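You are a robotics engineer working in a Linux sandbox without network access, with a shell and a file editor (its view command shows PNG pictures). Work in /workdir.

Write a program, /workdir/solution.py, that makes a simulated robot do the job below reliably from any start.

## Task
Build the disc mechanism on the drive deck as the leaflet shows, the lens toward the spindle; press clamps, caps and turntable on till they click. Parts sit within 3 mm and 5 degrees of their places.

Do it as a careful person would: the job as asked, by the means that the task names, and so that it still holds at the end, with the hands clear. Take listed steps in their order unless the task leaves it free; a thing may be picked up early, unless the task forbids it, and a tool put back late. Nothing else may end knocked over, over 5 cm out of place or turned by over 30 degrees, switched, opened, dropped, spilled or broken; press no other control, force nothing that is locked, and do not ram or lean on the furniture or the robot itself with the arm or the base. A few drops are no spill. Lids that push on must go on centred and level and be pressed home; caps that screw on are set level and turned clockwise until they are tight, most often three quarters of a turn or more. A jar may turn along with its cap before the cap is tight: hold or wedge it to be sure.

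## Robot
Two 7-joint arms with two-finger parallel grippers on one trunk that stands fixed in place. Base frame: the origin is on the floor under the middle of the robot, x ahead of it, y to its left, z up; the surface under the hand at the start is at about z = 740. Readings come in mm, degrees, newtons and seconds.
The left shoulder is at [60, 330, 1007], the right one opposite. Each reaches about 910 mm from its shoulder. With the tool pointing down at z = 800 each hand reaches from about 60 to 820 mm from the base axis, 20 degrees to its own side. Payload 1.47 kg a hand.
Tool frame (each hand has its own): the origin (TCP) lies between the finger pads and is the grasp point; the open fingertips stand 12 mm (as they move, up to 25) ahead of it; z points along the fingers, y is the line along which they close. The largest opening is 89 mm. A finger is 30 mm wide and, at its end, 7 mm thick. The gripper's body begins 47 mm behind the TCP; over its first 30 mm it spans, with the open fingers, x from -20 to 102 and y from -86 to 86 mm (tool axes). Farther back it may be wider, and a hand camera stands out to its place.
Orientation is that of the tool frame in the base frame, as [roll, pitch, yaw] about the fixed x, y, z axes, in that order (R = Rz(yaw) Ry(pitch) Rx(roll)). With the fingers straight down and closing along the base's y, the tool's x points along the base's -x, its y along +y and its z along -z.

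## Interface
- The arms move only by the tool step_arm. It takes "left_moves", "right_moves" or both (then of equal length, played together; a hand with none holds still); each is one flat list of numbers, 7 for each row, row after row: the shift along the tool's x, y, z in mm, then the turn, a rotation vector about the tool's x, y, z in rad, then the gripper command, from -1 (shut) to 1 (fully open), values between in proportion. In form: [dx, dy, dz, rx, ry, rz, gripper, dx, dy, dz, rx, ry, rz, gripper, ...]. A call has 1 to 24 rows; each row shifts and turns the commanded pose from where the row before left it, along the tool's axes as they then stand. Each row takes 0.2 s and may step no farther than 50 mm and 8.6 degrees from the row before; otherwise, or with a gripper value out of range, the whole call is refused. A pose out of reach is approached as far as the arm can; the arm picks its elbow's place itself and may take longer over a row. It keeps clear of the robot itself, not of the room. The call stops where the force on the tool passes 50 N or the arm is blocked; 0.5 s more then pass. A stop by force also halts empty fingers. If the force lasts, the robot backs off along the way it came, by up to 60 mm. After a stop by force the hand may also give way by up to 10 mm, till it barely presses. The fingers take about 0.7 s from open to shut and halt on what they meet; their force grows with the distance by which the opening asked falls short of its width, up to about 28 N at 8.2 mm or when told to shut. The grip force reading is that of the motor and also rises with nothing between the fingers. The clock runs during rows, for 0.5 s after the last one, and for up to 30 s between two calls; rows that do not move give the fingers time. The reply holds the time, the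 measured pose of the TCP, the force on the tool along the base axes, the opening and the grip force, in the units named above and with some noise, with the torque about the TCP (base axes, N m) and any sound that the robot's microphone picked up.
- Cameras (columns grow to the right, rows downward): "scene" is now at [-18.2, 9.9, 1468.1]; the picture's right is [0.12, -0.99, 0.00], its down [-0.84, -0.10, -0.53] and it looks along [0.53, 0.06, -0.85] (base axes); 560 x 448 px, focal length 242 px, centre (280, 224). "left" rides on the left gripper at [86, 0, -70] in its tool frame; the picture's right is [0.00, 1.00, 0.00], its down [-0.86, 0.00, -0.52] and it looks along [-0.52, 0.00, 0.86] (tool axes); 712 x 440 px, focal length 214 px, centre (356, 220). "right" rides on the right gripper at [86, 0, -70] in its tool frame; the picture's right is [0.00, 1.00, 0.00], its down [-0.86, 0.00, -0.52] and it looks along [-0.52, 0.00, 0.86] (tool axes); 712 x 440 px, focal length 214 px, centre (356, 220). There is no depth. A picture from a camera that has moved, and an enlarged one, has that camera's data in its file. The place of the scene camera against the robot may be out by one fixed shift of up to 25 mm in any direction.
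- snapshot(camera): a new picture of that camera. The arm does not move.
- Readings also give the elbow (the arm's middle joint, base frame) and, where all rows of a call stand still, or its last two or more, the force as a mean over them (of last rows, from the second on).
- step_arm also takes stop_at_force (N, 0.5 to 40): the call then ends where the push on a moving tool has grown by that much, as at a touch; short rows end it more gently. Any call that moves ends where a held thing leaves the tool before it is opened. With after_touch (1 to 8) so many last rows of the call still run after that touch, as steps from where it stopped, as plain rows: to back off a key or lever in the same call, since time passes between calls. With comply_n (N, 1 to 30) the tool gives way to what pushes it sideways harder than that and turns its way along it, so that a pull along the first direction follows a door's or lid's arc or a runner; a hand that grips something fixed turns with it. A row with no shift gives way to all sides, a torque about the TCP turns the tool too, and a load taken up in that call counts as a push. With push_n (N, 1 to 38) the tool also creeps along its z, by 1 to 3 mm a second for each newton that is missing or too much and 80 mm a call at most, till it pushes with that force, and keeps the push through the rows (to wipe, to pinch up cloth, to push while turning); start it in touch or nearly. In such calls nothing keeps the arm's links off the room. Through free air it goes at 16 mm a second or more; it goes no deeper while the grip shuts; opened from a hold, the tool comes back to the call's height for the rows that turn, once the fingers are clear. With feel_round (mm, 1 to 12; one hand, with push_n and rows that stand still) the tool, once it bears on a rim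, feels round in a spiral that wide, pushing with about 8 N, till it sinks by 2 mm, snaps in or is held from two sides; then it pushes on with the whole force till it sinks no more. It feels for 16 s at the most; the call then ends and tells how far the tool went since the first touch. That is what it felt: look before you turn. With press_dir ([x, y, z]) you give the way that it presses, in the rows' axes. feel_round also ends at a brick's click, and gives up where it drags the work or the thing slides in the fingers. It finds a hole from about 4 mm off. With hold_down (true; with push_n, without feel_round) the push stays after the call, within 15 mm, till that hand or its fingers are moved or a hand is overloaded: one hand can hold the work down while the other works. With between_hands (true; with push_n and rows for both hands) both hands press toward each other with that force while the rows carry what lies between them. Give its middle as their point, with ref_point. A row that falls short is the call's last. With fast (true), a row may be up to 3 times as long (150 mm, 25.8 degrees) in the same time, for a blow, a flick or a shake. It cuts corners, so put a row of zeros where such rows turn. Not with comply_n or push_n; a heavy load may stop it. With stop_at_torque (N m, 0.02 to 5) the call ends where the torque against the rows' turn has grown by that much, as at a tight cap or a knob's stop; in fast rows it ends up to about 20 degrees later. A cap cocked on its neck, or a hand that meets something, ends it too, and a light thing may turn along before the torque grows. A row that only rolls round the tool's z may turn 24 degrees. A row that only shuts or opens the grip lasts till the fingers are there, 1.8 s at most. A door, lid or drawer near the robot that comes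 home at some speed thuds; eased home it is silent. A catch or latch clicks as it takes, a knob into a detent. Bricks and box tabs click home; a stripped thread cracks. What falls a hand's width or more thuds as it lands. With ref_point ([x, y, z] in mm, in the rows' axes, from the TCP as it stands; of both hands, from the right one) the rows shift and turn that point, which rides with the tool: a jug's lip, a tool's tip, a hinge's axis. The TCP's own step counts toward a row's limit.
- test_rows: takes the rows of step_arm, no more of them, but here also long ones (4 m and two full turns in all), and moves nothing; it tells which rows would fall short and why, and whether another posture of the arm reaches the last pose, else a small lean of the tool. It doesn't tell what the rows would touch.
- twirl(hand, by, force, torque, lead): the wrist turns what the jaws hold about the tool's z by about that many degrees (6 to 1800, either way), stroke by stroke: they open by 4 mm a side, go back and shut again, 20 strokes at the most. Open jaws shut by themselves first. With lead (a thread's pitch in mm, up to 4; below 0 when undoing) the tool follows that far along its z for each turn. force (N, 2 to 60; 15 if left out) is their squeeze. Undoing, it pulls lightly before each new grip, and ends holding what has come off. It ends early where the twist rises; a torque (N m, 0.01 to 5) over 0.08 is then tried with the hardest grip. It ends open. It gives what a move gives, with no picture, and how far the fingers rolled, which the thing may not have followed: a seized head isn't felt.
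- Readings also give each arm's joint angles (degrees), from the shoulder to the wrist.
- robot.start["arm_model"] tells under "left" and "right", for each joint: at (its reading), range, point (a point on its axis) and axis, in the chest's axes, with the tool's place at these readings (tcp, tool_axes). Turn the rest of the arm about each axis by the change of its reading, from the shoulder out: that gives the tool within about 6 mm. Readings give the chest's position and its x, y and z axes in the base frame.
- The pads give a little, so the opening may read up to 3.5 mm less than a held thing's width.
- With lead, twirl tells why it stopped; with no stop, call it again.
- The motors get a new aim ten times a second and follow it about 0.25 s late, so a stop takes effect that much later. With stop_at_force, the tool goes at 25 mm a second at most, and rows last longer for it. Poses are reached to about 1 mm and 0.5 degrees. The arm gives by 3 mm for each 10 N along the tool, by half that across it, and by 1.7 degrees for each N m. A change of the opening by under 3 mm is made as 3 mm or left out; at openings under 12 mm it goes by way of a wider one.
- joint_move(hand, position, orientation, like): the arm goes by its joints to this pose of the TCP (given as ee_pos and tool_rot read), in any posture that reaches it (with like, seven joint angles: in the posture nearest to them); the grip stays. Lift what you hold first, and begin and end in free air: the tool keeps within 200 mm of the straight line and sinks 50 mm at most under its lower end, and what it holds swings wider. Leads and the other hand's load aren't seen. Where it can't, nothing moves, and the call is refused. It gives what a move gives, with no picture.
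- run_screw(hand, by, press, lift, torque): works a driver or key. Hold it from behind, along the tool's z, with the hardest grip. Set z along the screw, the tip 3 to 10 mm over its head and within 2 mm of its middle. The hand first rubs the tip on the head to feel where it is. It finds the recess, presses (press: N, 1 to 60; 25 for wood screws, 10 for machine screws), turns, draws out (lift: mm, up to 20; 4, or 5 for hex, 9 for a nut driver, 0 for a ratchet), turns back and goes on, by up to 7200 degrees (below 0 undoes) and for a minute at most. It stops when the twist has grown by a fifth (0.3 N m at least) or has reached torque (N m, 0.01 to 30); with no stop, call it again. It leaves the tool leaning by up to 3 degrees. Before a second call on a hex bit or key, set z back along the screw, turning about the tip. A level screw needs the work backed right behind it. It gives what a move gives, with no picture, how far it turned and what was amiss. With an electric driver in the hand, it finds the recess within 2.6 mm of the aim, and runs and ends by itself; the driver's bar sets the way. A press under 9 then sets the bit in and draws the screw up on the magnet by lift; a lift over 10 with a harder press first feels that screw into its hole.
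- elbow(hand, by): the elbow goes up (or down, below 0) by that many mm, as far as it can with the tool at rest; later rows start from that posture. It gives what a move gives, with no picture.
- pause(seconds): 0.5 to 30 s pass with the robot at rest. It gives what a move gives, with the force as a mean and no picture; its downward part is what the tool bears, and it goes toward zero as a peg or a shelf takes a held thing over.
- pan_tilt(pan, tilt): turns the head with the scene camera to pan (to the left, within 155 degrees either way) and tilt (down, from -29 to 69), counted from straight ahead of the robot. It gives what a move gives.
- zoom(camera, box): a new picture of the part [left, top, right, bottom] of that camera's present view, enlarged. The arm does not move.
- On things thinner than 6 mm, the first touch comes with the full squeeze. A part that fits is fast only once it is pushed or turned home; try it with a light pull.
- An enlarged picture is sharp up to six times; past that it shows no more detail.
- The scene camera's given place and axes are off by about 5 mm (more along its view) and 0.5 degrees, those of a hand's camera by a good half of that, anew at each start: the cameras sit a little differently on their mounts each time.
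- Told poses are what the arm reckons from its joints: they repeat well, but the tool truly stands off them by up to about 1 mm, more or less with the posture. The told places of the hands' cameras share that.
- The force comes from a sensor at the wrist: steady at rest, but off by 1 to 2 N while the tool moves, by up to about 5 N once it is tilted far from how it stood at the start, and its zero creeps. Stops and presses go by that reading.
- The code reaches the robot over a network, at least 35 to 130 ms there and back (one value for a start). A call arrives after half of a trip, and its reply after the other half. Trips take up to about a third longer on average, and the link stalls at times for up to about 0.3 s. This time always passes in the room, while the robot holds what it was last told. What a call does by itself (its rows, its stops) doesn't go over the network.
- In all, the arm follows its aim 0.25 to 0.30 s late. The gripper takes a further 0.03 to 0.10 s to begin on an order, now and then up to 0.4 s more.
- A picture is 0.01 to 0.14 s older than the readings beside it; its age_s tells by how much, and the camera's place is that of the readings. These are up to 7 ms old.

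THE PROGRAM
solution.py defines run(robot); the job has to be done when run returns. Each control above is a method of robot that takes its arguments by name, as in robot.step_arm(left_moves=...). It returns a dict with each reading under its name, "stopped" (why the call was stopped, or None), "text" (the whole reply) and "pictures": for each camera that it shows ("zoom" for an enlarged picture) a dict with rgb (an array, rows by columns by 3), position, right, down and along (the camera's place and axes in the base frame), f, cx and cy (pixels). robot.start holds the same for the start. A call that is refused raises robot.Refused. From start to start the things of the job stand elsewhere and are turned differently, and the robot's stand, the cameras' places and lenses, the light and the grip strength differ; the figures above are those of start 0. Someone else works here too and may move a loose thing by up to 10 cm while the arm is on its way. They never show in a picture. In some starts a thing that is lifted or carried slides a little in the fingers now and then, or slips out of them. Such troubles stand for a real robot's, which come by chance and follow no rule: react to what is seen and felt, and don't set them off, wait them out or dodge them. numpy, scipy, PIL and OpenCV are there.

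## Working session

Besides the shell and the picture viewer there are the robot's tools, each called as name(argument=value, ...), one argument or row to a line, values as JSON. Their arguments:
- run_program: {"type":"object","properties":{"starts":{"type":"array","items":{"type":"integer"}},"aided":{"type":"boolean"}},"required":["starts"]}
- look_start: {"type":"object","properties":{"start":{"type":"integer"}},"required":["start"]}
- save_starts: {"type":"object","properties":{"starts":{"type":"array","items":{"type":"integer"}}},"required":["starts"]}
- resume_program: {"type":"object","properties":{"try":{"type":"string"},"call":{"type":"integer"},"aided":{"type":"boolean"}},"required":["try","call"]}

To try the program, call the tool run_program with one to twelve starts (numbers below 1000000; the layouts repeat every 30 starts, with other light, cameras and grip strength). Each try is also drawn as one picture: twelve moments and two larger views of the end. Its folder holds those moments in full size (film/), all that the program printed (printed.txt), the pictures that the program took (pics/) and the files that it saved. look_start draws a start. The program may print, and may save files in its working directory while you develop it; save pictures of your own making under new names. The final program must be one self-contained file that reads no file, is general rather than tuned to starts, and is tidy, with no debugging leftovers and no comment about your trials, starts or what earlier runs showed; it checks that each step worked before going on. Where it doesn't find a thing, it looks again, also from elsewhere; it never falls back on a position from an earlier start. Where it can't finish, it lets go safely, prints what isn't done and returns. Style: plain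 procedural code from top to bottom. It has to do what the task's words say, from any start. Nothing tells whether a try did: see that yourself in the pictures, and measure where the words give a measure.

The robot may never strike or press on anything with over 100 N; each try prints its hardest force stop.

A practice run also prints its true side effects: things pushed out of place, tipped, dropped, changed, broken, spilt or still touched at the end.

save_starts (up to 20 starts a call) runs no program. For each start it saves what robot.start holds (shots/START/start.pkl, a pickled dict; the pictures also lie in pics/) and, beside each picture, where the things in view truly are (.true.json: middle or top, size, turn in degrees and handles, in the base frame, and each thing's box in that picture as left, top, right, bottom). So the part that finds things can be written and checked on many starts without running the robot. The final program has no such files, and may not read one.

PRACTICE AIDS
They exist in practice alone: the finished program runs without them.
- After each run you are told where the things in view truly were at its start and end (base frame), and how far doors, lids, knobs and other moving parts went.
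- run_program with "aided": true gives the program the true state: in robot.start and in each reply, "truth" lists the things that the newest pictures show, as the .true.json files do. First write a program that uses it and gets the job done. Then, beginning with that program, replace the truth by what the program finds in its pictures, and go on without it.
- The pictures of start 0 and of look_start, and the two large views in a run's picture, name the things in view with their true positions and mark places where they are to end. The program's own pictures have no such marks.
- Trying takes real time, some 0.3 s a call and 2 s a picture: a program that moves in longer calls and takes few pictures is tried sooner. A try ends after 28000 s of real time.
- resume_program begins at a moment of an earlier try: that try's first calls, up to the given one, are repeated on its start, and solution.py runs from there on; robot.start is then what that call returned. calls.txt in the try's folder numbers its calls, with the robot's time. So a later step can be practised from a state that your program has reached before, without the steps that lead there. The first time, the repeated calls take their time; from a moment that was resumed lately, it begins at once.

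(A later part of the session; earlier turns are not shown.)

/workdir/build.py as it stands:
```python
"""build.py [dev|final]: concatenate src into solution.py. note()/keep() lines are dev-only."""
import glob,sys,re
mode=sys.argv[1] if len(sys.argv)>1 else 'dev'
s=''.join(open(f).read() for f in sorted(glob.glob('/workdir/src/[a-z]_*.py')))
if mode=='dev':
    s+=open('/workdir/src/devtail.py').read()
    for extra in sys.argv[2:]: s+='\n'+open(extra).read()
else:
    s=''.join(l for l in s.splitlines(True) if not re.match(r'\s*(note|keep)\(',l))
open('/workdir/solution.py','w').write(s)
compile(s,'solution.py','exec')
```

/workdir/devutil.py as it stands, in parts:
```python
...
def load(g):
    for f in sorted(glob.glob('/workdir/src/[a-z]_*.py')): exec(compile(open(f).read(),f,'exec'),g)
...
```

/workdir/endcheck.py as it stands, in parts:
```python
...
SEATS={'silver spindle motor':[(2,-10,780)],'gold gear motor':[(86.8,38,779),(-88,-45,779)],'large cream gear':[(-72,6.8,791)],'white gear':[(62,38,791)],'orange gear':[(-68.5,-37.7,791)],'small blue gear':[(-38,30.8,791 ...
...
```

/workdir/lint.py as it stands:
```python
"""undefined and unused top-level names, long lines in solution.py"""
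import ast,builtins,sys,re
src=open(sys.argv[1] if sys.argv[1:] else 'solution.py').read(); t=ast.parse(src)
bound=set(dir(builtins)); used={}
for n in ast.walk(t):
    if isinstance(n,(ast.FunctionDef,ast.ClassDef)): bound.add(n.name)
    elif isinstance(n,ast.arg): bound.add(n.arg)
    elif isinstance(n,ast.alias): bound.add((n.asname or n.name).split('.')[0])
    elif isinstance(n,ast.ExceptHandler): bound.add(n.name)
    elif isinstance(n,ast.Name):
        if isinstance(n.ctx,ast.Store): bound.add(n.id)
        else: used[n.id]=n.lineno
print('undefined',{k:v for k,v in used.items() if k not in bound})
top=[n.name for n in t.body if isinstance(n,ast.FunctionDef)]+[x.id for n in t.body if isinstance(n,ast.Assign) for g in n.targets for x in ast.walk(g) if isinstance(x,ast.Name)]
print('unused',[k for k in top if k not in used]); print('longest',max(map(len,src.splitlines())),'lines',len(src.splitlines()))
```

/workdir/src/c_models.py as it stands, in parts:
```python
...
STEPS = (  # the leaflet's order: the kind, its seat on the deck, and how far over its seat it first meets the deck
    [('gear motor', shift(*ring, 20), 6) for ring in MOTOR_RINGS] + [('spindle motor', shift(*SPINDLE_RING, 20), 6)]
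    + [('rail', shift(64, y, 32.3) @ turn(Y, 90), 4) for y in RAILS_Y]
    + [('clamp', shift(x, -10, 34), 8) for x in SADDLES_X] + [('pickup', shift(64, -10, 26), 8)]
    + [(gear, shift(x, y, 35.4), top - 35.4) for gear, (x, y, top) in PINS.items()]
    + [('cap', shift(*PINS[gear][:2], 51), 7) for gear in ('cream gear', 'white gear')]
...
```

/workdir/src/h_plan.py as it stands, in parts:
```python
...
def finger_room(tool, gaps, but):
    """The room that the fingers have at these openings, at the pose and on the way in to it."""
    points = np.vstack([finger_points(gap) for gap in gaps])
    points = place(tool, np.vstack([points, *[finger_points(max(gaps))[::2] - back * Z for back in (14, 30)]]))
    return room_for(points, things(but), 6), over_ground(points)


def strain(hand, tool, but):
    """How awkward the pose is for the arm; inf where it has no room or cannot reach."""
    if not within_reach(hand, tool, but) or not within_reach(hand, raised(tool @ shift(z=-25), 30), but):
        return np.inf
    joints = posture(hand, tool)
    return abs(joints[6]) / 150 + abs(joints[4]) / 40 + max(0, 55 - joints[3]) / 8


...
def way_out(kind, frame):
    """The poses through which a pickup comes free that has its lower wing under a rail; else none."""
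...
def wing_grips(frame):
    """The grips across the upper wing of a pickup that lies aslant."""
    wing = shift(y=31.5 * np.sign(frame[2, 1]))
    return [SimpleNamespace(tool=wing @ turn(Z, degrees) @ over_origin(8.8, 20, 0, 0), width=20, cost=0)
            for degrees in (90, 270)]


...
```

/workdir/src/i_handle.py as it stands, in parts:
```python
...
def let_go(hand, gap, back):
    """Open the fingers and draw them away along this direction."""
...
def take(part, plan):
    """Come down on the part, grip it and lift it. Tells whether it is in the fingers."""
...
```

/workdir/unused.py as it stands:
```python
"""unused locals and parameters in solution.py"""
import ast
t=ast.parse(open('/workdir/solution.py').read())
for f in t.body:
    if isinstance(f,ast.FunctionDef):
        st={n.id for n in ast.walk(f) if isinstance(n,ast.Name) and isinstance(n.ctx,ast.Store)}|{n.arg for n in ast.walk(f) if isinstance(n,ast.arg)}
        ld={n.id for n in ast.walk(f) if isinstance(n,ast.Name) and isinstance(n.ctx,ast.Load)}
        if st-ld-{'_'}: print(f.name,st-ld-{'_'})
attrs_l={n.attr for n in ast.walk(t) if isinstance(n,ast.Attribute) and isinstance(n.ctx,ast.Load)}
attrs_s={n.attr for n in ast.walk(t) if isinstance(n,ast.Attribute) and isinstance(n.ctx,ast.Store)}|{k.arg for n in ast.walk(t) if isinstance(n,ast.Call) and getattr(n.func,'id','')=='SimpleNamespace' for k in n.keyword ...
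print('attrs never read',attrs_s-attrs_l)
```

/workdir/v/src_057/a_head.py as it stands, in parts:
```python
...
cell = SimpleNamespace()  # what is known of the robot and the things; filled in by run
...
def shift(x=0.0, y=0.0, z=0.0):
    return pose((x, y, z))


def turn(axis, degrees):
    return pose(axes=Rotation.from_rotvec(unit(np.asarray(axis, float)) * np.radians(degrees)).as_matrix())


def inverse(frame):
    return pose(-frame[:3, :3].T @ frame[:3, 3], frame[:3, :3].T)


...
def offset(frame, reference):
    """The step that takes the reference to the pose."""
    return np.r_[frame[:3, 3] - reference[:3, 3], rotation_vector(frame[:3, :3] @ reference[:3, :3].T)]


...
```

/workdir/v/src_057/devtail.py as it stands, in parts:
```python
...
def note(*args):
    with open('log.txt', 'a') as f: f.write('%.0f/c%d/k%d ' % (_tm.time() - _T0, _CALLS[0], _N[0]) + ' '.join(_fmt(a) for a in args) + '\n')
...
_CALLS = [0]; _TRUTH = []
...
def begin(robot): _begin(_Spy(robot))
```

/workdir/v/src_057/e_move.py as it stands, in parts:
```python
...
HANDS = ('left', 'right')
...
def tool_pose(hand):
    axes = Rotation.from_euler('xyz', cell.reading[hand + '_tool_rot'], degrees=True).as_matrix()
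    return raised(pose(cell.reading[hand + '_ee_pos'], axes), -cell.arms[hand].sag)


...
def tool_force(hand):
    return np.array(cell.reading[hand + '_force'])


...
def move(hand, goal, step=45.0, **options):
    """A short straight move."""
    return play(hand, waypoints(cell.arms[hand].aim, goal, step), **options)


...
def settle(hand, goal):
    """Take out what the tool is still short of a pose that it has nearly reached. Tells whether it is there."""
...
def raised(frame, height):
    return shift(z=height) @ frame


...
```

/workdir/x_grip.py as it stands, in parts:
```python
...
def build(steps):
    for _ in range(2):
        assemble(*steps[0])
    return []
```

```bash
cd /workdir && export OMP_NUM_THREADS=1 OPENBLAS_NUM_THREADS=1 && cat > x_hook2.py <<'EOF'
def run(robot):
    begin(robot); d=_pk.load(open('/workdir/runs/067_start217/keep/011_placed.pkl','rb')); d['state'].pop('reading')
    vars(cell).update(d['state']); _CALLS[0]=507
    for h in HANDS: cell.arms[h].aim = tool_pose(h)
    part = cell.parts[7]; part.seat = None
    hooked = cell.deck @ shift(66, -12.5, 23.0) @ turn(Z, -2) @ turn(X, -13)
    outs = way_out('pickup', hooked); print('outs', len(outs))
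    grips = wing_grips(hooked)
    hand = 'left'
    grip = min(grips, key=lambda g: strain(hand, hooked @ g.tool, part) + strain(hand, outs[0] @ g.tool, part))
    plan = SimpleNamespace(hand=hand, tool=grip.tool @ shift(z=-0.3), width=20, opening=25)
    print('room', finger_room(part.frame @ plan.tool, (20, 25), part))
    ok = take(part, plan); print('took', ok)
    if not ok: return
    arm = cell.arms[hand]
    move(hand, raised(outs[1], 15) @ inverse(arm.grip), 5)
    settle(hand, raised(outs[1], 3) @ inverse(arm.grip))
    for f in (outs[1], outs[0], hooked):
        move(hand, f @ inverse(arm.grip), 2, stop_at_force=8); note('in', tool_force(hand), offset(tool_pose(hand), f @ inverse(arm.grip)))
    let_go(hand, 25, Z)
    part.frame = cell.deck @ shift(64, -10, 26)
    note('HOOKED')
    print(len(build(STEPS[7:8])), 'undone')
EOF
python3 build.py dev x_hook2.py
```

```text
(no output)
```

resume_program(
  try="067_start217",
  call=507,
)

```text
start 217: the program ran to its end; ended at 799 s after 75 calls; force stops 0; side effects: none; picture: runs/068_start217/film.png
truly, at the start (base frame, mm): drive deck middle [526.0, 37.0, 777.0], turned 96.0 degrees; silver spindle motor middle [390.0, -243.0, 760.0], turned 45.0 degrees; gold gear motor middle [508.0, -320.0, 759.0], turned -170.0 degrees; gold gear motor middle [471.0, -169.0, 759.0], turned -163.0 degrees; large cream gear middle [392.0, 436.0, 753.0], turned -31.0 degrees; white gear middle [503.0, 268.0, 755.0], turned 90.0 degrees; orange gear middle [397.0, 299.0, 755.0], turned -51.0 degrees; small blue gear middle [321.0, 110.0, 752.0], turned -21.0 degrees; steel guide rail middle [380.0, -82.0, 750.0], turned 121.0 degrees; steel guide rail middle [644.0, -286.0,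 750.0], turned 96.0 degrees; laser pickup middle [422.0, -340.0, 756.0], turned -71.0 degrees; red gear cap middle [560.0, 367.0, 754.0], turned -123.0 degrees; red gear cap middle [447.0, 273.0, 754.0], turned -180.0 degrees; green rail clamp middle [561.0, -243.0, 752.0], turned -39.0 degrees; green rail clamp middle [364.0, -137.0, 752.0], turned -28.0 degrees; black turntable middle [322.0, 350.0, 755.0], turned 167.0 degrees
truly, at the end (base frame, mm): drive deck middle [526.0, 37.0, 777.0], turned 96.0 degrees; silver spindle motor middle [536.0, 39.0, 780.0], turned 128.0 degrees; gold gear motor middle [479.0, 120.0, 779.0], turned -105.0 degrees; gold gear motor middle [579.0, -46.0, 779.0], turned -173.0 degrees; large cream gear middle [392.0, 436.0, 753.0], turned -31.0 degrees; white gear middle [503.0, 268.0, 755.0], turned 90.0 degrees; orange gear middle [397.0, 300.0, 755.0], turned -51.0 degrees; small blue gear middle [321.0, 110.0, 752.0], turned -21.0 degrees; steel guide rail middle [509.0, 100.0, 780.0], turned 96.0 degrees; steel guide rail middle [549.0, 103.0, 780.0], turned 96.0 degrees; laser pickup middle [529.0, 101.0, 783.0], turned 96.0 degrees; red gear cap middle [560.0, 367.0, 754.0], turned -123.0 degrees; red gear cap middle [447.0, 273.0, 754.0], turned -180.0 degrees; green rail clamp middle [526.0, 135.0, 789.0], turned -84.0 degrees; green rail clamp middle [533.0, 68.0, 789.0], turned -84.0 degrees; black turntable middle [322.0, 350.0, 755.0], turned 167.0 degrees
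outs 2
room (np.float64(0.8048447879542708), np.float64(15.100000000000023))
took True
0 undone
```

```bash
cd /workdir && cut -c1-220 runs/068_start217/log.txt | head -60
```

```text
118/c511/k0 last look 0.82 [0.57 -1.30 0.00 | 0.09 -0.20 0.06]
120/c513/k1 down [-0.23 0.06 -0.00 | 0.00 -0.00 -0.13] [0.20 0.40 -0.20]
126/c515/k1 gripped 20.00 26.20 [0.30 0.30 0.30] [-0.23 0.06 0.10 | 0.00 -0.00 -0.13]
132/c519/k1 in [1.70 -0.60 -1.10] [-0.04 0.22 0.44 | 0.07 0.21 0.30]
138/c520/k1   !call 520 step_arm stopped in row 8 (left hand): touch 
138/c520/k1 in [3.50 -0.10 0.70] [6.69 0.45 4.69 | -0.07 -0.31 0.20]
147/c521/k1   !call 521 step_arm stopped in row 10 (left hand): touch 
147/c521/k1 in [3.00 0.20 -0.10] [4.49 0.24 9.34 | 0.23 -3.49 -0.05]
150/c523/k1 HOOKED
164/c529/k3 examine pickup 8.23 0.64 0.92 pose([531.31 102.22 772.05] z[-0.20 -0.01 0.98] h95.8) [0.00 0.00 0.00 | 0.00 0.00 0.00] 1200
164/c529/k3 planned []
164/c529/k3 plan left 18.46 32 False pose([555.11 105.05 811.34] z[0.20 0.01 -0.98] h5.9)
173/c533/k3 last look 0.81 [0.34 0.23 -0.00 | 0.00 -0.08 -0.03]
175/c535/k4 down [-0.06 -0.08 0.42 | -0.26 -0.12 0.13] [0.80 0.30 -0.50]
181/c537/k4 gripped 20.00 26.20 [0.90 0.30 0.00] [-0.16 -0.08 0.42 | -0.26 -0.12 0.13]
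191/c538/k4 drawn [2.60 0.00 -2.10] 20.00
197/c539/k4 drawn [1.50 -0.40 -1.10] 20.00
199/c540/k4 set down pose([563.72 241.41 781.52] z[-0.00 -0.00 -1.00] h75.0) [9.98 23.83 0.00 118.90 0.00 37.28 84.96]
207/c544/k4   !call 544 step_arm stopped in row 6 (left hand): touch 
207/c544/k4 touch [-0.02 0.49 1.53 | 0.15 0.17 -0.30] [0.50 0.30 -0.40]
216/c553/k5 examine pickup 7.41 0.63 0.64 pose([555.51 212.56 747.75] z[-0.02 0.00 1.00] h164.5) [0.00 0.00 0.00 | 0.00 0.00 0.00] 0
216/c553/k5 planned []
216/c553/k5 plan left 5.26 64 True pose([555.30 212.60 773.11] z[0.00 -0.00 -1.00] h-15.4)
220/c557/k5 last look 0.83 [-0.24 0.16 0.01 | -0.06 0.00 -0.20]
224/c562/k6 down [-0.65 0.14 -0.17 | -0.07 0.12 0.24] [0.30 0.20 -0.20]
230/c564/k6 gripped 52.20 26.30 [0.60 0.20 0.30] [-0.05 0.64 0.23 | -0.07 0.12 0.24]
241/c570/k6 in hand [0.70 0.70] [-0.64 -0.07 -0.32 | -0.01 0.24 0.01]
243/c572/k7 deck 0.71 [-0.23 0.20 0.02 | 0.04 0.09 0.01]
252/c577/k8 lowered [0.35 -0.15 0.07 | -0.17 -0.09 0.13] [0.00 1.10 3.50]
258/c582/k8 deck 0.69 [-0.29 -0.15 -0.07 | 0.04 0.11 -0.04]
258/c582/k9 sits [0.83 0.43 0.39] [-0.05 -0.61 0.23 | 0.70 0.14 -0.04]
258/c582/k10 STEP pickup True
```

```bash
cd /workdir && export OMP_NUM_THREADS=1 OPENBLAS_NUM_THREADS=1; python3 build.py final && python3 lint.py; python3 unused.py; rm -rf v/src_069; cp -r src v/src_069; cp solution.py v/final_069.py; wc -l solution.py; ls runs | tail -3; grep -nE "note\(|keep\(|open\(" solution.py
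```

```text
undefined {}
unused ['run']
longest 120 lines 2206
attrs never read {None}
2206 solution.py
066_start126
067_start217
068_start217
```

run_program(
  starts=[220,221,222,223,224,225,226,227,228,229],
)

```text
start 220: the program ran to its end; ended at 1035 s after 763 calls; force stops 0; side effects: none; picture: runs/069_start220/film.png
truly, at the start (base frame, mm): drive deck middle [466.0, -49.0, 777.0], turned 49.0 degrees; silver spindle motor middle [419.0, -273.0, 760.0], turned 73.0 degrees; gold gear motor middle [370.0, -267.0, 759.0], turned 116.0 degrees; gold gear motor middle [335.0, -339.0, 759.0], turned 156.0 degrees; large cream gear middle [506.0, 267.0, 755.0], turned 156.0 degrees; white gear middle [562.0, 387.0, 747.0], turned 108.0 degrees; orange gear middle [562.0, 188.0, 755.0], turned -128.0 degrees; small blue gear middle [397.0, 315.0, 755.0], turned -175.0 degrees; steel guide rail middle [344.0, -391.0, 750.0], turned 13.0 degrees; steel guide rail middle [653.0, -34.0, 742.0], turned -96.0 degrees; laser pickup middle [468.0, -373.0, 757.0], turned -39.0 degrees; red gear cap middle [617.0, 282.0, 754.0], turned -145.0 degrees; red gear cap middle [511.0, 372.0, 746.0], turned 178.0 degrees; green rail clamp middle [285.0, -232.0, 744.0], turned -11.0 degrees; green rail clamp middle [310.0, -78.0, 751.0], turned 173.0 degrees; black turntable middle [392.0, 245.0, 755.0], turned 64.0 degrees
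truly, at the end (base frame, mm): drive deck middle [466.0, -49.0, 777.0], turned 49.0 degrees; silver spindle motor middle [475.0, -54.0, 780.0], turned 107.0 degrees; gold gear motor middle [442.0, -145.0, 779.0], turned 74.0 degrees; gold gear motor middle [493.0, 42.0, 779.0], turned 140.0 degrees; large cream gear middle [414.0, -99.0, 791.0], turned 115.0 degrees; white gear middle [477.0, 23.0, 791.0], turned 68.0 degrees; orange gear middle [450.0, -126.0, 791.0], turned 131.0 degrees; small blue gear middle [418.0, -58.0, 791.0], turned 100.0 degrees; steel guide rail middle [500.0, 6.0, 780.0], turned 49.0 degrees; steel guide rail middle [530.0, -20.0, 780.0], turned 49.0 degrees; laser pickup middle [516.0, -6.0, 783.0], turned 49.0 degrees; red gear cap middle [414.0, -99.0, 805.0], turned 158.0 degrees; red gear cap middle [478.0, 23.0, 805.0], turned 137.0 degrees; green rail clamp middle [537.0, 19.0, 789.0], turned 49.0 degrees; green rail clamp middle [493.0, -33.0, 789.0], turned -131.0 degrees; black turntable middle [475.0, -54.0, 791.0], turned -36.0 degrees
The mechanism is built.

start 221: the program ran to its end; ended at 1031 s after 813 calls; force stops 0; side effects: none; picture: runs/069_start221/film.png
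truly, at the start (base frame, mm): drive deck middle [623.0, -13.0, 777.0], turned -26.0 degrees; silver spindle motor middle [589.0, -278.0, 760.0], turned -51.0 degrees; gold gear motor middle [465.0, -164.0, 759.0], turned -121.0 degrees; gold gear motor middle [446.0, -422.0, 759.0], turned 36.0 degrees; large cream gear middle [488.0, 333.0, 752.0], turned 175.0 degrees; white gear middle [675.0, 279.0, 755.0], turned 73.0 degrees; orange gear middle [500.0, 206.0, 755.0], turned -48.0 degrees; small blue gear middle [543.0, 276.0, 755.0], turned 135.0 degrees; steel guide rail middle [494.0, -183.0, 750.0], turned 88.0 degrees; steel guide rail middle [665.0, -331.0, 750.0], turned -123.0 degrees; laser pickup middle [445.0, -292.0, 757.0], turned -141.0 degrees; red gear cap middle [598.0, 228.0, 754.0], turned -78.0 degrees; red gear cap middle [588.0, 377.0, 746.0], turned -42.0 degrees; green rail clamp middle [636.0, -169.0, 752.0], turned -162.0 degrees; green rail clamp middle [576.0, -417.0, 752.0], turned -73.0 degrees; black turntable middle [442.0, 205.0, 752.0], turned 36.0 degrees
truly, at the end (base frame, mm): drive deck middle [624.0, -13.0, 777.0], turned -26.0 degrees; silver spindle motor middle [621.0, -23.0, 780.0], turned -138.0 degrees; gold gear motor middle [525.0, -16.0, 779.0], turned -102.0 degrees; gold gear motor middle [719.0, -16.0, 779.0], turned 44.0 degrees; large cream gear middle [562.0, 24.0, 791.0], turned 134.0 degrees; white gear middle [696.0, -6.0, 791.0], turned 43.0 degrees; orange gear middle [546.0, -17.0, 791.0], turned -42.0 degrees; small blue gear middle [603.0, 31.0, 791.0], turned 140.0 degrees; steel guide rail middle [669.0, -68.0, 780.0], turned 155.0 degrees; steel guide rail middle [686.0, -32.0, 780.0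], turned 154.0 degrees; laser pickup middle [677.0, -50.0, 783.0], turned -25.0 degrees; red gear cap middle [562.0, 24.0, 805.0], turned -89.0 degrees; red gear cap middle [696.0, -6.0, 805.0], turned -68.0 degrees; green rail clamp middle [647.0, -35.0, 789.0], turned 155.0 degrees; green rail clamp middle [708.0, -65.0, 789.0], turned 155.0 degrees; black turntable middle [621.0, -23.0, 791.0], turned -65.0 degrees
The mechanism is built.

start 222: the program ran to its end; ended at 1000 s after 773 calls; force stops 0; side effects: none; picture: runs/069_start222/film.png
truly, at the start (base frame, mm): drive deck middle [403.0, 24.0, 777.0], turned 108.0 degrees; silver spindle motor middle [512.0, -331.0, 760.0], turned -152.0 degrees; gold gear motor middle [354.0, -272.0, 759.0], turned 139.0 degrees; gold gear motor middle [356.0, -200.0, 759.0], turned 95.0 degrees; large cream gear middle [403.0, 232.0, 755.0], turned -130.0 degrees; white gear middle [493.0, 333.0, 755.0], turned -155.0 degrees; orange gear middle [257.0, 312.0, 755.0], turned 154.0 degrees; small blue gear middle [345.0, 395.0, 755.0], turned 154.0 degrees; steel guide rail middle [427.0, -256.0, 750.0], turned 158.0 degrees; steel guide rail middle [559.0, -192.0, 757.0], turned -168.0 degrees; laser pickup middle [452.0, -316.0, 757.0], turned 17.0 degrees; red gear cap middle [265.0, 221.0, 754.0], turned -166.0 degrees; red gear cap middle [397.0, 458.0, 746.0], turned -77.0 degrees; green rail clamp middle [306.0, -191.0, 752.0], turned -157.0 degrees; green rail clamp middle [326.0, -333.0, 752.0], turned 52.0 degrees; black turntable middle [364.0, 340.0, 755.0], turned -117.0 degrees
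truly, at the end (base frame, mm): drive deck middle [403.0, 24.0, 777.0], turned 108.0 degrees; silver spindle motor middle [413.0, 30.0, 780.0], turned -43.0 degrees; gold gear motor middle [340.0, 94.0, 779.0], turned 97.0 degrees; gold gear motor middle [474.0, -45.0, 779.0], turned 113.0 degrees; large cream gear middle [420.0, -46.0, 791.0], turned -157.0 degrees; white gear middle [348.0, 71.0, 791.0], turned -154.0 degrees; orange gear middle [461.0, -29.0, 791.0], turned -92.0 degrees; small blue gear middle [386.0, -22.0, 791.0], turned 98.0 degrees; steel guide rail middle [374.0, 82.0, 780.0], turned 108.0 degrees; steel guide rail middle [412.0, 94.0, 780.0], turned -72.0 degrees; laser pickup middle [393.0, 88.0, 783.0], turned 109.0 degrees; red gear cap middle [420.0, -46.0, 805.0], turned 152.0 degrees; red gear cap middle [348.0, 71.0, 805.0], turned -134.0 degrees; green rail clamp middle [382.0, 120.0, 789.0], turned 108.0 degrees; green rail clamp middle [403.0, 56.0, 789.0], turned 108.0 degrees; black turntable middle [413.0, 30.0, 791.0], turned -167.0 degrees
The white gear slipped out of the fingers; looking for it.
The mechanism is built.

start 223: the program ran to its end; ended at 1179 s after 888 calls; force stops 0; side effects: none; picture: runs/069_start223/film.png
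truly, at the start (base frame, mm): drive deck middle [545.0, -86.0, 777.0], turned 157.0 degrees; silver spindle motor middle [420.0, -282.0, 760.0], turned 169.0 degrees; gold gear motor middle [450.0, -337.0, 759.0], turned -50.0 degrees; gold gear motor middle [427.0, -237.0, 759.0], turned 103.0 degrees; large cream gear middle [596.0, 42.0, 755.0], turned 142.0 degrees; white gear middle [599.0, 179.0, 755.0], turned 69.0 degrees; orange gear middle [392.0, 192.0, 752.0], turned -163.0 degrees; small blue gear middle [477.0, 272.0, 755.0], turned -164.0 degrees; steel guide rail middle [357.0, -471.0, 750.0], turned 119.0 degrees; steel guide rail middle [547.0, -356.0, 750.0], turned 105.0 degrees; laser pickup middle [366.0, -211.0, 757.0], turned -126.0 degrees; red gear cap middle [447.0, 337.0, 746.0], turned 48.0 degrees; red gear cap middle [554.0, 132.0, 754.0], turned -112.0 degrees; green rail clamp middle [262.0, -404.0, 752.0], turned 136.0 degrees; green rail clamp middle [303.0, -157.0, 749.0], turned 165.0 degrees; black turntable middle [674.0, 167.0, 755.0], turned 125.0 degrees
truly, at the end (base frame, mm): drive deck middle [546.0, -87.0, 777.0], turned 157.0 degrees; silver spindle motor middle [547.0, -76.0, 780.0], turned 131.0 degrees; gold gear motor middle [451.0, -88.0, 779.0], turned -27.0 degrees; gold gear motor middle [645.0, -79.0, 779.0], turned 64.0 degrees; large cream gear middle [609.0, -121.0, 791.0], turned 131.0 degrees; white gear middle [474.0, -97.0, 791.0], turned 46.0 degrees; orange gear middle [623.0, -79.0, 791.0], turned 97.0 degrees; small blue gear middle [569.0, -130.0, 791.0], turned -142.0 degrees; steel guide rail middle [483.0, -70.0, 780.0], turned 157.0 degrees; steel guide rail middle [499.0, -34.0,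 780.0], turned 157.0 degrees; laser pickup middle [491.0, -52.0, 783.0], turned 157.0 degrees; red gear cap middle [474.0, -97.0, 805.0], turned -5.0 degrees; red gear cap middle [609.0, -121.0, 805.0], turned -136.0 degrees; green rail clamp middle [522.0, -66.0, 789.0], turned 157.0 degrees; green rail clamp middle [460.0, -39.0, 789.0], turned -24.0 degrees; black turntable middle [547.0, -76.0, 791.0], turned 100.0 degrees
The mechanism is built.

start 224: the program ran to its end; ended at 1101 s after 837 calls; force stops 0; side effects: none; picture: runs/069_start224/film.png
truly, at the start (base frame, mm): drive deck middle [493.0, 68.0, 777.0], turned 168.0 degrees; silver spindle motor middle [543.0, -211.0, 760.0], turned -131.0 degrees; gold gear motor middle [609.0, -441.0, 755.0], turned 160.0 degrees; gold gear motor middle [442.0, -215.0, 759.0], turned -163.0 degrees; large cream gear middle [538.0, 350.0, 752.0], turned 42.0 degrees; white gear middle [391.0, 301.0, 755.0], turned -113.0 degrees; orange gear middle [648.0, 249.0, 755.0], turned 139.0 degrees; small blue gear middle [373.0, 205.0, 753.0], turned -155.0 degrees; steel guide rail middle [581.0, -328.0, 750.0], turned 100.0 degrees; steel guide rail middle [636.0, -235.0, 750.0], turned -115.0 degrees; laser pickup middle [507.0, -401.0, 757.0], turned 112.0 degrees; red gear cap middle [415.0, 251.0, 754.0], turned 89.0 degrees; red gear cap middle [605.0, 216.0, 754.0], turned 180.0 degrees; green rail clamp middle [546.0, -267.0, 752.0], turned 19.0 degrees; green rail clamp middle [419.0, -336.0, 752.0], turned 139.0 degrees; black turntable middle [429.0, 198.0, 755.0], turned 24.0 degrees
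truly, at the end (base frame, mm): drive deck middle [494.0, 68.0, 777.0], turned 168.0 degrees; silver spindle motor middle [494.0, 78.0, 780.0], turned -157.0 degrees; gold gear motor middle [401.0, 50.0, 779.0], turned -34.0 degrees; gold gear motor middle [590.0, 92.0, 779.0], turned -114.0 degrees; large cream gear middle [562.0, 46.0, 791.0], turned -1.0 degrees; white gear middle [425.0, 44.0, 791.0], turned -140.0 degrees; orange gear middle [569.0, 90.0, 791.0], turned 157.0 degrees; small blue gear middle [524.0, 30.0, 791.0], turned 145.0 degrees; steel guide rail middle [438.0, 111.0, 780.0], turned 168.0 degrees; steel guide rail middle [430.0, 72.0, 780.0], turned 167.0 degrees; laser pickup middle [434.0, 92.0, 783.0], turned 167.0 degrees; red gear cap middle [563.0, 46.0, 805.0], turned 61.0 degrees; red gear cap middle [425.0, 44.0, 805.0], turned 152.0 degrees; green rail clamp middle [400.0, 99.0, 789.0], turned 167.0 degrees; green rail clamp middle [467.0, 84.0, 789.0], turned 167.0 degrees; black turntable middle [494.0, 78.0, 791.0], turned 9.0 degrees
The mechanism is built.

start 225: the program ran to its end; ended at 1003 s after 768 calls; force stops 0; side effects: none; picture: runs/069_start225/film.png
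truly, at the start (base frame, mm): drive deck middle [583.0, -28.0, 777.0], turned 16.0 degrees; silver spindle motor middle [316.0, 67.0, 756.0], turned -1.0 degrees; gold gear motor middle [627.0, -348.0, 755.0], turned 14.0 degrees; gold gear motor middle [564.0, -243.0, 759.0], turned 47.0 degrees; large cream gear middle [418.0, -87.0, 755.0], turned 63.0 degrees; white gear middle [292.0, 299.0, 755.0], turned 14.0 degrees; orange gear middle [384.0, 441.0, 747.0], turned -82.0 degrees; small blue gear middle [496.0, 231.0, 755.0], turned 5.0 degrees; steel guide rail middle [620.0, -178.0, 750.0], turned 165.0 degrees; steel guide rail middle [722.0, -245.0, 750.0], turned -104.0 degrees; laser pickup middle [636.0, -279.0, 757.0], turned -168.0 degrees; red gear cap middle [471.0, 351.0, 754.0], turned -170.0 degrees; red gear cap middle [490.0, 399.0, 754.0], turned -63.0 degrees; green rail clamp middle [490.0, -220.0, 752.0], turned 69.0 degrees; green rail clamp middle [431.0, -266.0, 752.0], turned -108.0 degrees; black turntable middle [316.0, 184.0, 755.0], turned -160.0 degrees
truly, at the end (base frame, mm): drive deck middle [582.0, -27.0, 777.0], turned 16.0 degrees; silver spindle motor middle [587.0, -36.0, 780.0], turned 120.0 degrees; gold gear motor middle [656.0, 33.0, 779.0], turned 105.0 degrees; gold gear motor middle [509.0, -95.0, 779.0], turned 64.0 degrees; large cream gear middle [511.0, -40.0, 791.0], turned 63.0 degrees; white gear middle [632.0, 26.0, 791.0], turned -31.0 degrees; orange gear middle [526.0, -82.0, 791.0], turned -66.0 degrees; small blue gear middle [537.0, -8.0, 791.0], turned 7.0 degrees; steel guide rail middle [652.0, -39.0, 780.0], turned -165.0 degrees; steel guide rail middle [641.0, -1.0, 780.0], turned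 16.0 degrees; laser pickup middle [647.0, -20.0, 783.0], turned 15.0 degrees; red gear cap middle [632.0, 26.0, 805.0], turned 161.0 degrees; red gear cap middle [511.0, -40.0, 805.0], turned -122.0 degrees; green rail clamp middle [679.0, -11.0, 789.0], turned -164.0 degrees; green rail clamp middle [614.0, -29.0, 789.0], turned -164.0 degrees; black turntable middle [587.0, -36.0, 791.0], turned -139.0 degrees
The mechanism is built.

start 226: the program ran to its end; ended at 1096 s after 813 calls; force stops 0; side effects: none; picture: runs/069_start226/film.png
truly, at the start (base frame, mm): drive deck middle [424.0, -32.0, 777.0], turned -156.0 degrees; silver spindle motor middle [379.0, -399.0, 760.0], turned -57.0 degrees; gold gear motor middle [426.0, -263.0, 759.0], turned -178.0 degrees; gold gear motor middle [515.0, -257.0, 759.0], turned 102.0 degrees; large cream gear middle [528.0, 255.0, 755.0], turned -153.0 degrees; white gear middle [284.0, 261.0, 755.0], turned -4.0 degrees; orange gear middle [419.0, 395.0, 747.0], turned -19.0 degrees; small blue gear middle [343.0, 346.0, 747.0], turned 24.0 degrees; steel guide rail middle [535.0, -450.0, 742.0], turned -134.0 degrees; steel guide rail middle [660.0, -256.0, 750.0], turned 124.0 degrees; laser pickup middle [594.0, -361.0, 757.0], turned 85.0 degrees; red gear cap middle [342.0, 114.0, 754.0], turned 112.0 degrees; red gear cap middle [338.0, 301.0, 754.0], turned 178.0 degrees; green rail clamp middle [554.0, -151.0, 752.0], turned -79.0 degrees; green rail clamp middle [441.0, -422.0, 752.0], turned 83.0 degrees; black turntable middle [424.0, 144.0, 755.0], turned 162.0 degrees
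truly, at the end (base frame, mm): drive deck middle [425.0, -32.0, 777.0], turned -156.0 degrees; silver spindle motor middle [419.0, -24.0, 780.0], turned -17.0 degrees; gold gear motor middle [486.0, 44.0, 779.0], turned -149.0 degrees; gold gear motor middle [362.0, -103.0, 779.0], turned 81.0 degrees; large cream gear middle [493.0, -9.0, 791.0], turned -173.0 degrees; white gear middle [384.0, -93.0, 791.0], turned -35.0 degrees; orange gear middle [472.0, 30.0, 791.0], turned 6.0 degrees; small blue gear middle [472.0, -45.0, 791.0], turned -88.0 degrees; steel guide rail middle [354.0, -31.0, 780.0], turned -156.0 degrees; steel guide rail middle [370.0, -68.0, 780.0], turned 24.0 degrees; laser pickup middle [363.0, -49.0, 783.0], turned -156.0 degrees; red gear cap middle [493.0, -9.0, 805.0], turned 121.0 degrees; red gear cap middle [384.0, -92.0, 805.0], turned 127.0 degrees; green rail clamp middle [331.0, -63.0, 789.0], turned -155.0 degrees; green rail clamp middle [393.0, -36.0, 789.0], turned 24.0 degrees; black turntable middle [419.0, -24.0, 791.0], turned -159.0 degrees
The mechanism is built.

start 227: the program ran to its end; ended at 998 s after 789 calls; force stops 0; side effects: none; picture: runs/069_start227/film.png
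truly, at the start (base frame, mm): drive deck middle [584.0, -41.0, 777.0], turned -168.0 degrees; silver spindle motor middle [489.0, -228.0, 760.0], turned 34.0 degrees; gold gear motor middle [463.0, -324.0, 759.0], turned 61.0 degrees; gold gear motor middle [584.0, -291.0, 759.0], turned -164.0 degrees; large cream gear middle [578.0, 160.0, 755.0], turned -171.0 degrees; white gear middle [436.0, 312.0, 755.0], turned -115.0 degrees; orange gear middle [433.0, 238.0, 755.0], turned 61.0 degrees; small blue gear middle [587.0, 395.0, 747.0], turned -3.0 degrees; steel guide rail middle [638.0, -210.0, 756.0], turned -72.0 degrees; steel guide rail middle [696.0, -307.0, 750.0], turned -153.0 degrees; laser pickup middle [558.0, -216.0, 757.0], turned -172.0 degrees; red gear cap middle [588.0, 259.0, 754.0], turned 107.0 degrees; red gear cap middle [552.0, 266.0, 754.0], turned -158.0 degrees; green rail clamp middle [466.0, -420.0, 752.0], turned 138.0 degrees; green rail clamp middle [436.0, -171.0, 752.0], turned 170.0 degrees; black turntable middle [657.0, 286.0, 755.0], turned -45.0 degrees
truly, at the end (base frame, mm): drive deck middle [584.0, -41.0, 777.0], turned -168.0 degrees; silver spindle motor middle [580.0, -32.0, 780.0], turned 30.0 degrees; gold gear motor middle [508.0, -97.0, 779.0], turned 42.0 degrees; gold gear motor middle [661.0, 21.0, 779.0], turned -138.0 degrees; large cream gear middle [656.0, -33.0, 791.0], turned 172.0 degrees; white gear middle [531.0, -92.0, 791.0], turned -117.0 degrees; orange gear middle [644.0, 10.0, 791.0], turned 103.0 degrees; small blue gear middle [628.0, -64.0, 791.0], turned 40.0 degrees; steel guide rail middle [516.0, -25.0, 780.0], turned -168.0 degrees; steel guide rail middle [524.0, -65.0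, 780.0], turned -168.0 degrees; laser pickup middle [520.0, -45.0, 783.0], turned -168.0 degrees; red gear cap middle [656.0, -33.0, 805.0], turned 89.0 degrees; red gear cap middle [532.0, -92.0, 805.0], turned 153.0 degrees; green rail clamp middle [553.0, -38.0, 789.0], turned -168.0 degrees; green rail clamp middle [486.0, -52.0, 789.0], turned 12.0 degrees; black turntable middle [580.0, -32.0, 791.0], turned -51.0 degrees
The mechanism is built.

start 228: the program ran to its end; ended at 1094 s after 823 calls; force stops 0; side effects: none; picture: runs/069_start228/film.png
truly, at the start (base frame, mm): drive deck middle [569.0, -58.0, 777.0], turned 79.0 degrees; silver spindle motor middle [462.0, -352.0, 760.0], turned -153.0 degrees; gold gear motor middle [468.0, -438.0, 752.0], turned 167.0 degrees; gold gear motor middle [409.0, -329.0, 759.0], turned 26.0 degrees; large cream gear middle [677.0, 122.0, 755.0], turned -99.0 degrees; white gear middle [568.0, 129.0, 755.0], turned 85.0 degrees; orange gear middle [496.0, 238.0, 755.0], turned -73.0 degrees; small blue gear middle [542.0, 378.0, 747.0], turned -25.0 degrees; steel guide rail middle [596.0, -372.0, 750.0], turned -68.0 degrees; steel guide rail middle [714.0, -235.0, 750.0], turned -126.0 degrees; laser pickup middle [520.0, -436.0, 756.0], turned 12.0 degrees; red gear cap middle [787.0, 211.0, 754.0], turned -119.0 degrees; red gear cap middle [524.0, 330.0, 754.0], turned 78.0 degrees; green rail clamp middle [652.0, -186.0, 752.0], turned 179.0 degrees; green rail clamp middle [549.0, -348.0, 752.0], turned 170.0 degrees; black turntable middle [632.0, 190.0, 755.0], turned -114.0 degrees
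truly, at the end (base frame, mm): drive deck middle [570.0, -58.0, 777.0], turned 79.0 degrees; silver spindle motor middle [580.0, -57.0, 780.0], turned -72.0 degrees; gold gear motor middle [549.0, 35.0, 779.0], turned -94.0 degrees; gold gear motor middle [598.0, -152.0, 779.0], turned 107.0 degrees; large cream gear middle [549.0, -127.0, 791.0], turned -124.0 degrees; white gear middle [544.0, 10.0, 791.0], turned 16.0 degrees; orange gear middle [594.0, -132.0, 791.0], turned -144.0 degrees; small blue gear middle [532.0, -89.0, 791.0], turned -79.0 degrees; steel guide rail middle [611.0, 0.0, 780.0], turned -101.0 degrees; steel guide rail middle [572.0, 7.0, 780.0], turned -101.0 degrees; laser pickup middle [591.0, 2.0, 783.0], turned 79.0 degrees; red gear cap middle [549.0, -127.0, 805.0], turned -145.0 degrees; red gear cap middle [544.0, 10.0, 805.0], turned 37.0 degrees; green rail clamp middle [585.0, -30.0, 789.0], turned -101.0 degrees; green rail clamp middle [598.0, 37.0, 789.0], turned -101.0 degrees; black turntable middle [580.0, -57.0, 791.0], turned 176.0 degrees
The mechanism is built.

start 229: the program ran to its end; ended at 1024 s after 806 calls; force stops 0; side effects: none; picture: runs/069_start229/film.png
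truly, at the start (base frame, mm): drive deck middle [463.0, -85.0, 777.0], turned 83.0 degrees; silver spindle motor middle [483.0, -336.0, 760.0], turned 153.0 degrees; gold gear motor middle [359.0, -418.0, 759.0], turned 178.0 degrees; gold gear motor middle [463.0, -246.0, 759.0], turned 36.0 degrees; large cream gear middle [367.0, 144.0, 755.0], turned -151.0 degrees; white gear middle [583.0, 251.0, 755.0], turned 61.0 degrees; orange gear middle [423.0, 341.0, 747.0], turned -116.0 degrees; small blue gear middle [575.0, 87.0, 755.0], turned -164.0 degrees; steel guide rail middle [511.0, -441.0, 750.0], turned 131.0 degrees; steel guide rail middle [609.0, -362.0, 750.0], turned -11.0 degrees; laser pickup middle [385.0, -477.0, 757.0], turned -43.0 degrees; red gear cap middle [369.0, 239.0, 754.0], turned -121.0 degrees; red gear cap middle [567.0, 317.0, 746.0], turned -36.0 degrees; green rail clamp middle [399.0, -302.0, 752.0], turned -140.0 degrees; green rail clamp middle [351.0, -365.0, 752.0], turned -4.0 degrees; black turntable middle [435.0, 74.0, 755.0], turned 87.0 degrees
truly, at the end (base frame, mm): drive deck middle [464.0, -86.0, 777.0], turned 83.0 degrees; silver spindle motor middle [474.0, -85.0, 780.0], turned -124.0 degrees; gold gear motor middle [437.0, 5.0, 779.0], turned -85.0 degrees; gold gear motor middle [497.0, -178.0, 779.0], turned 30.0 degrees; large cream gear middle [448.0, -156.0, 791.0], turned 172.0 degrees; white gear middle [434.0, -19.0, 791.0], turned -12.0 degrees; orange gear middle [492.0, -159.0, 791.0], turned 164.0 degrees; small blue gear middle [428.0, -120.0, 791.0], turned 175.0 degrees; steel guide rail middle [462.0, -21.0, 780.0], turned 83.0 degrees; steel guide rail middle [502.0, -26.0, 780.0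], turned 83.0 degrees; laser pickup middle [482.0, -23.0, 783.0], turned 83.0 degrees; red gear cap middle [448.0, -156.0, 805.0], turned -157.0 degrees; red gear cap middle [434.0, -19.0, 805.0], turned -71.0 degrees; green rail clamp middle [486.0, 10.0, 789.0], turned 83.0 degrees; green rail clamp middle [478.0, -57.0, 789.0], turned 83.0 degrees; black turntable middle [474.0, -85.0, 791.0], turned 36.0 degrees
The mechanism is built.
```

```bash
cd /workdir && export OMP_NUM_THREADS=1 OPENBLAS_NUM_THREADS=1; cat endcheck.py; ls runs/069_start220 runs/069_start220/film
```

```text
# usage: endcheck.py file  (lines: "S: <end text>")
import re,sys,numpy as np
SEATS={'silver spindle motor':[(2,-10,780)],'gold gear motor':[(86.8,38,779),(-88,-45,779)],'large cream gear':[(-72,6.8,791)],'white gear':[(62,38,791)],'orange gear':[(-68.5,-37.7,791)],'small blue gear':[(-38,30.8,791)],'steel guide rail':[(64,10,780),(64,-30,780)],'laser pickup':[(64,-10,783)],'red gear cap':[(-72,6.8,805),(62,38,805)],'green rail clamp':[(30,-10,789),(98,-10,789)],'black turntable':[(2,-10,791)]}
for line in open(sys.argv[1]):
    if not line.strip(): continue
    s,t=line.split(':',1)
    T=[(m[0].strip(),np.array(eval(m[1])),float(m[2])) for m in re.findall(r'([a-z ]+) middle (\[.*?\]), turned (\S+) degrees',t)]
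    _,c,a=T[0]; r=np.radians(a); R=np.array([[np.cos(r),np.sin(r)],[-np.sin(r),np.cos(r)]]); worst=(0,''); wa=0
    for n,p,b in T[1:]:
        l=np.r_[R@(p-c)[:2],p[2]]; d=min(np.linalg.norm(l-x) for x in SEATS[n]); worst=max(worst,(round(d,1),n))
        if 'rail' in n: wa=max(wa,abs((b-a+90)%180-90))
        if 'pickup' in n: wa=max(wa,abs((b-a+180)%360-180))
    print(s,len(T)-1,'parts; worst',worst,'angle',wa)
runs/069_start220:
calls.txt
film
film.png
pics
printed.txt
solution.py

runs/069_start220/film:
00_0s.png
01_37s.png
02_72s.png
03_109s.png
04_179s.png
05_249s.png
06_322s.png
07_450s.png
08_620s.png
09_764s.png
10_892s.png
11_1035s.png
```

View /workdir/runs/069_start222/film.png

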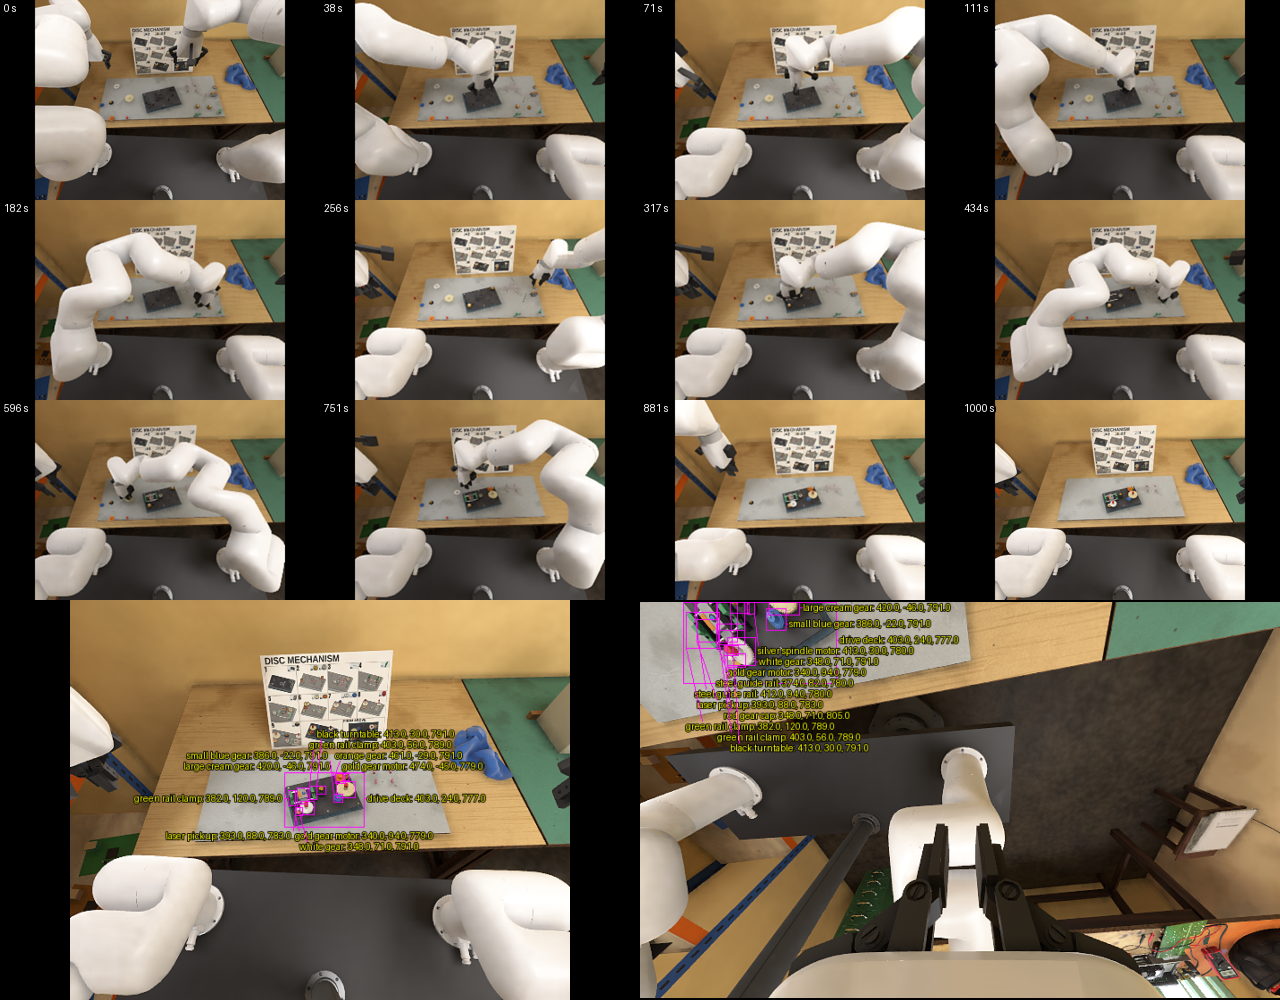

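```bash
cd /workdir && cat > endcheck2.py <<'EOF'
# lines: "S: x y z a; ..." in the order of the end text
import sys,numpy as np
exec(open('endcheck.py').read().split('for line')[0])
N=['silver spindle motor','gold gear motor','gold gear motor','large cream gear','white gear','orange gear','small blue gear','steel guide rail','steel guide rail','laser pickup','red gear cap','red gear cap','green rail clamp','green rail clamp','black turntable']
for line in open(sys.argv[1]):
    s,t=line.split(':'); T=[list(map(float,p.split())) for p in t.split(';')]; assert len(T)==16,(s,len(T))
    c,a=np.array(T[0][:3]),T[0][3]; r=np.radians(a); R=np.array([[np.cos(r),np.sin(r)],[-np.sin(r),np.cos(r)]]); worst=(0,''); wa=0; used=set()
    for n,v in zip(N,T[1:]):
        l=np.r_[R@(v[:3]-c)[:2],v[2]]; d,x=min((np.linalg.norm(l-x),x) for x in SEATS[n]); worst=max(worst,(round(float(d),1),n)); used.add((n,x))
        if 'rail' in n: wa=max(wa,abs((v[3]-a+90)%180-90))
        if 'pickup' in n: wa=max(wa,abs((v[3]-a+180)%360-180))
    print(s,len(used),'seats filled; worst',worst,'angle',wa)
EOF
cat > e069.txt <<'EOF'
220: 466 -49 777 49;475 -54 780;442 -145 779;493 42 779;414 -99 791;477 23 791;450 -126 791;418 -58 791;500 6 780 49;530 -20 780 49;516 -6 783 49;414 -99 805;478 23 805;537 19 789 49;493 -33 789 -131;475 -54 791
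221: 624 -13 777 -26;621 -23 780;525 -16 779;719 -16 779;562 24 791;696 -6 791;546 -17 791;603 31 791;669 -68 780 155;686 -32 780 154;677 -50 783 -25;562 24 805;696 -6 805;647 -35 789 155;708 -65 789 155;621 -23 791
222: 403 24 777 108;413 30 780;340 94 779;474 -45 779;420 -46 791;348 71 791;461 -29 791;386 -22 791;374 82 780 108;412 94 780 -72;393 88 783 109;420 -46 805;348 71 805;382 120 789 108;403 56 789 108;413 30 791
223: 546 -87 777 157;547 -76 780;451 -88 779;645 -79 779;609 -121 791;474 -97 791;623 -79 791;569 -130 791;483 -70 780 157;499 -34 780 157;491 -52 783 157;474 -97 805;609 -121 805;522 -66 789 157;460 -39 789 -24;547 -76 791
224: 494 68 777 168;494 78 780;401 50 779;590 92 779;562 46 791;425 44 791;569 90 791;524 30 791;438 111 780 168;430 72 780 167;434 92 783 167;563 46 805;425 44 805;400 99 789 167;467 84 789 167;494 78 791
225: 582 -27 777 16;587 -36 780;656 33 779;509 -95 779;511 -40 791;632 26 791;526 -82 791;537 -8 791;652 -39 780 -165;641 -1 780 16;647 -20 783 15;632 26 805;511 -40 805;679 -11 789 -164;614 -29 789 -164;587 -36 791
226: 425 -32 777 -156;419 -24 780;486 44 779;362 -103 779;493 -9 791;384 -93 791;472 30 791;472 -45 791;354 -31 780 -156;370 -68 780 24;363 -49 783 -156;493 -9 805;384 -92 805;331 -63 789 -155;393 -36 789 24;419 -24 791
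227: 584 -41 777 -168;580 -32 780;508 -97 779;661 21 779;656 -33 791;531 -92 791;644 10 791;628 -64 791;516 -25 780 -168;524 -65 780 -168;520 -45 783 -168;656 -33 805;532 -92 805;553 -38 789 -168;486 -52 789 12;580 -32 791
228: 570 -58 777 79;580 -57 780;549 35 779;598 -152 779;549 -127 791;544 10 791;594 -132 791;532 -89 791;611 0 780 -101;572 7 780 -101;591 2 783 79;549 -127 805;544 10 805;585 -30 789 -101;598 37 789 -101;580 -57 791
229: 464 -86 777 83;474 -85 780;437 5 779;497 -178 779;448 -156 791;434 -19 791;492 -159 791;428 -120 791;462 -21 780 83;502 -26 780 83;482 -23 783 83;448 -156 805;434 -19 805;486 10 789 83;478 -57 789 83;474 -85 791
EOF
python3 endcheck2.py e069.txt; cmp solution.py v/final_069.py && echo same
```

```text
220 15 seats filled; worst (1.4, 'gold gear motor') angle 0
221 15 seats filled; worst (1.1, 'gold gear motor') angle 1.0
222 15 seats filled; worst (1.5, 'silver spindle motor') angle 1.0
223 15 seats filled; worst (1.5, 'silver spindle motor') angle 1.0
224 15 seats filled; worst (1.8, 'gold gear motor') angle 1.0
225 15 seats filled; worst (1.4, 'green rail clamp') angle 1.0
226 15 seats filled; worst (1.4, 'gold gear motor') angle 1.0
227 15 seats filled; worst (1.3, 'gold gear motor') angle 0
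228 15 seats filled; worst (1.4, 'laser pickup') angle 0
229 15 seats filled; worst (1.3, 'gold gear motor') angle 0
same
```

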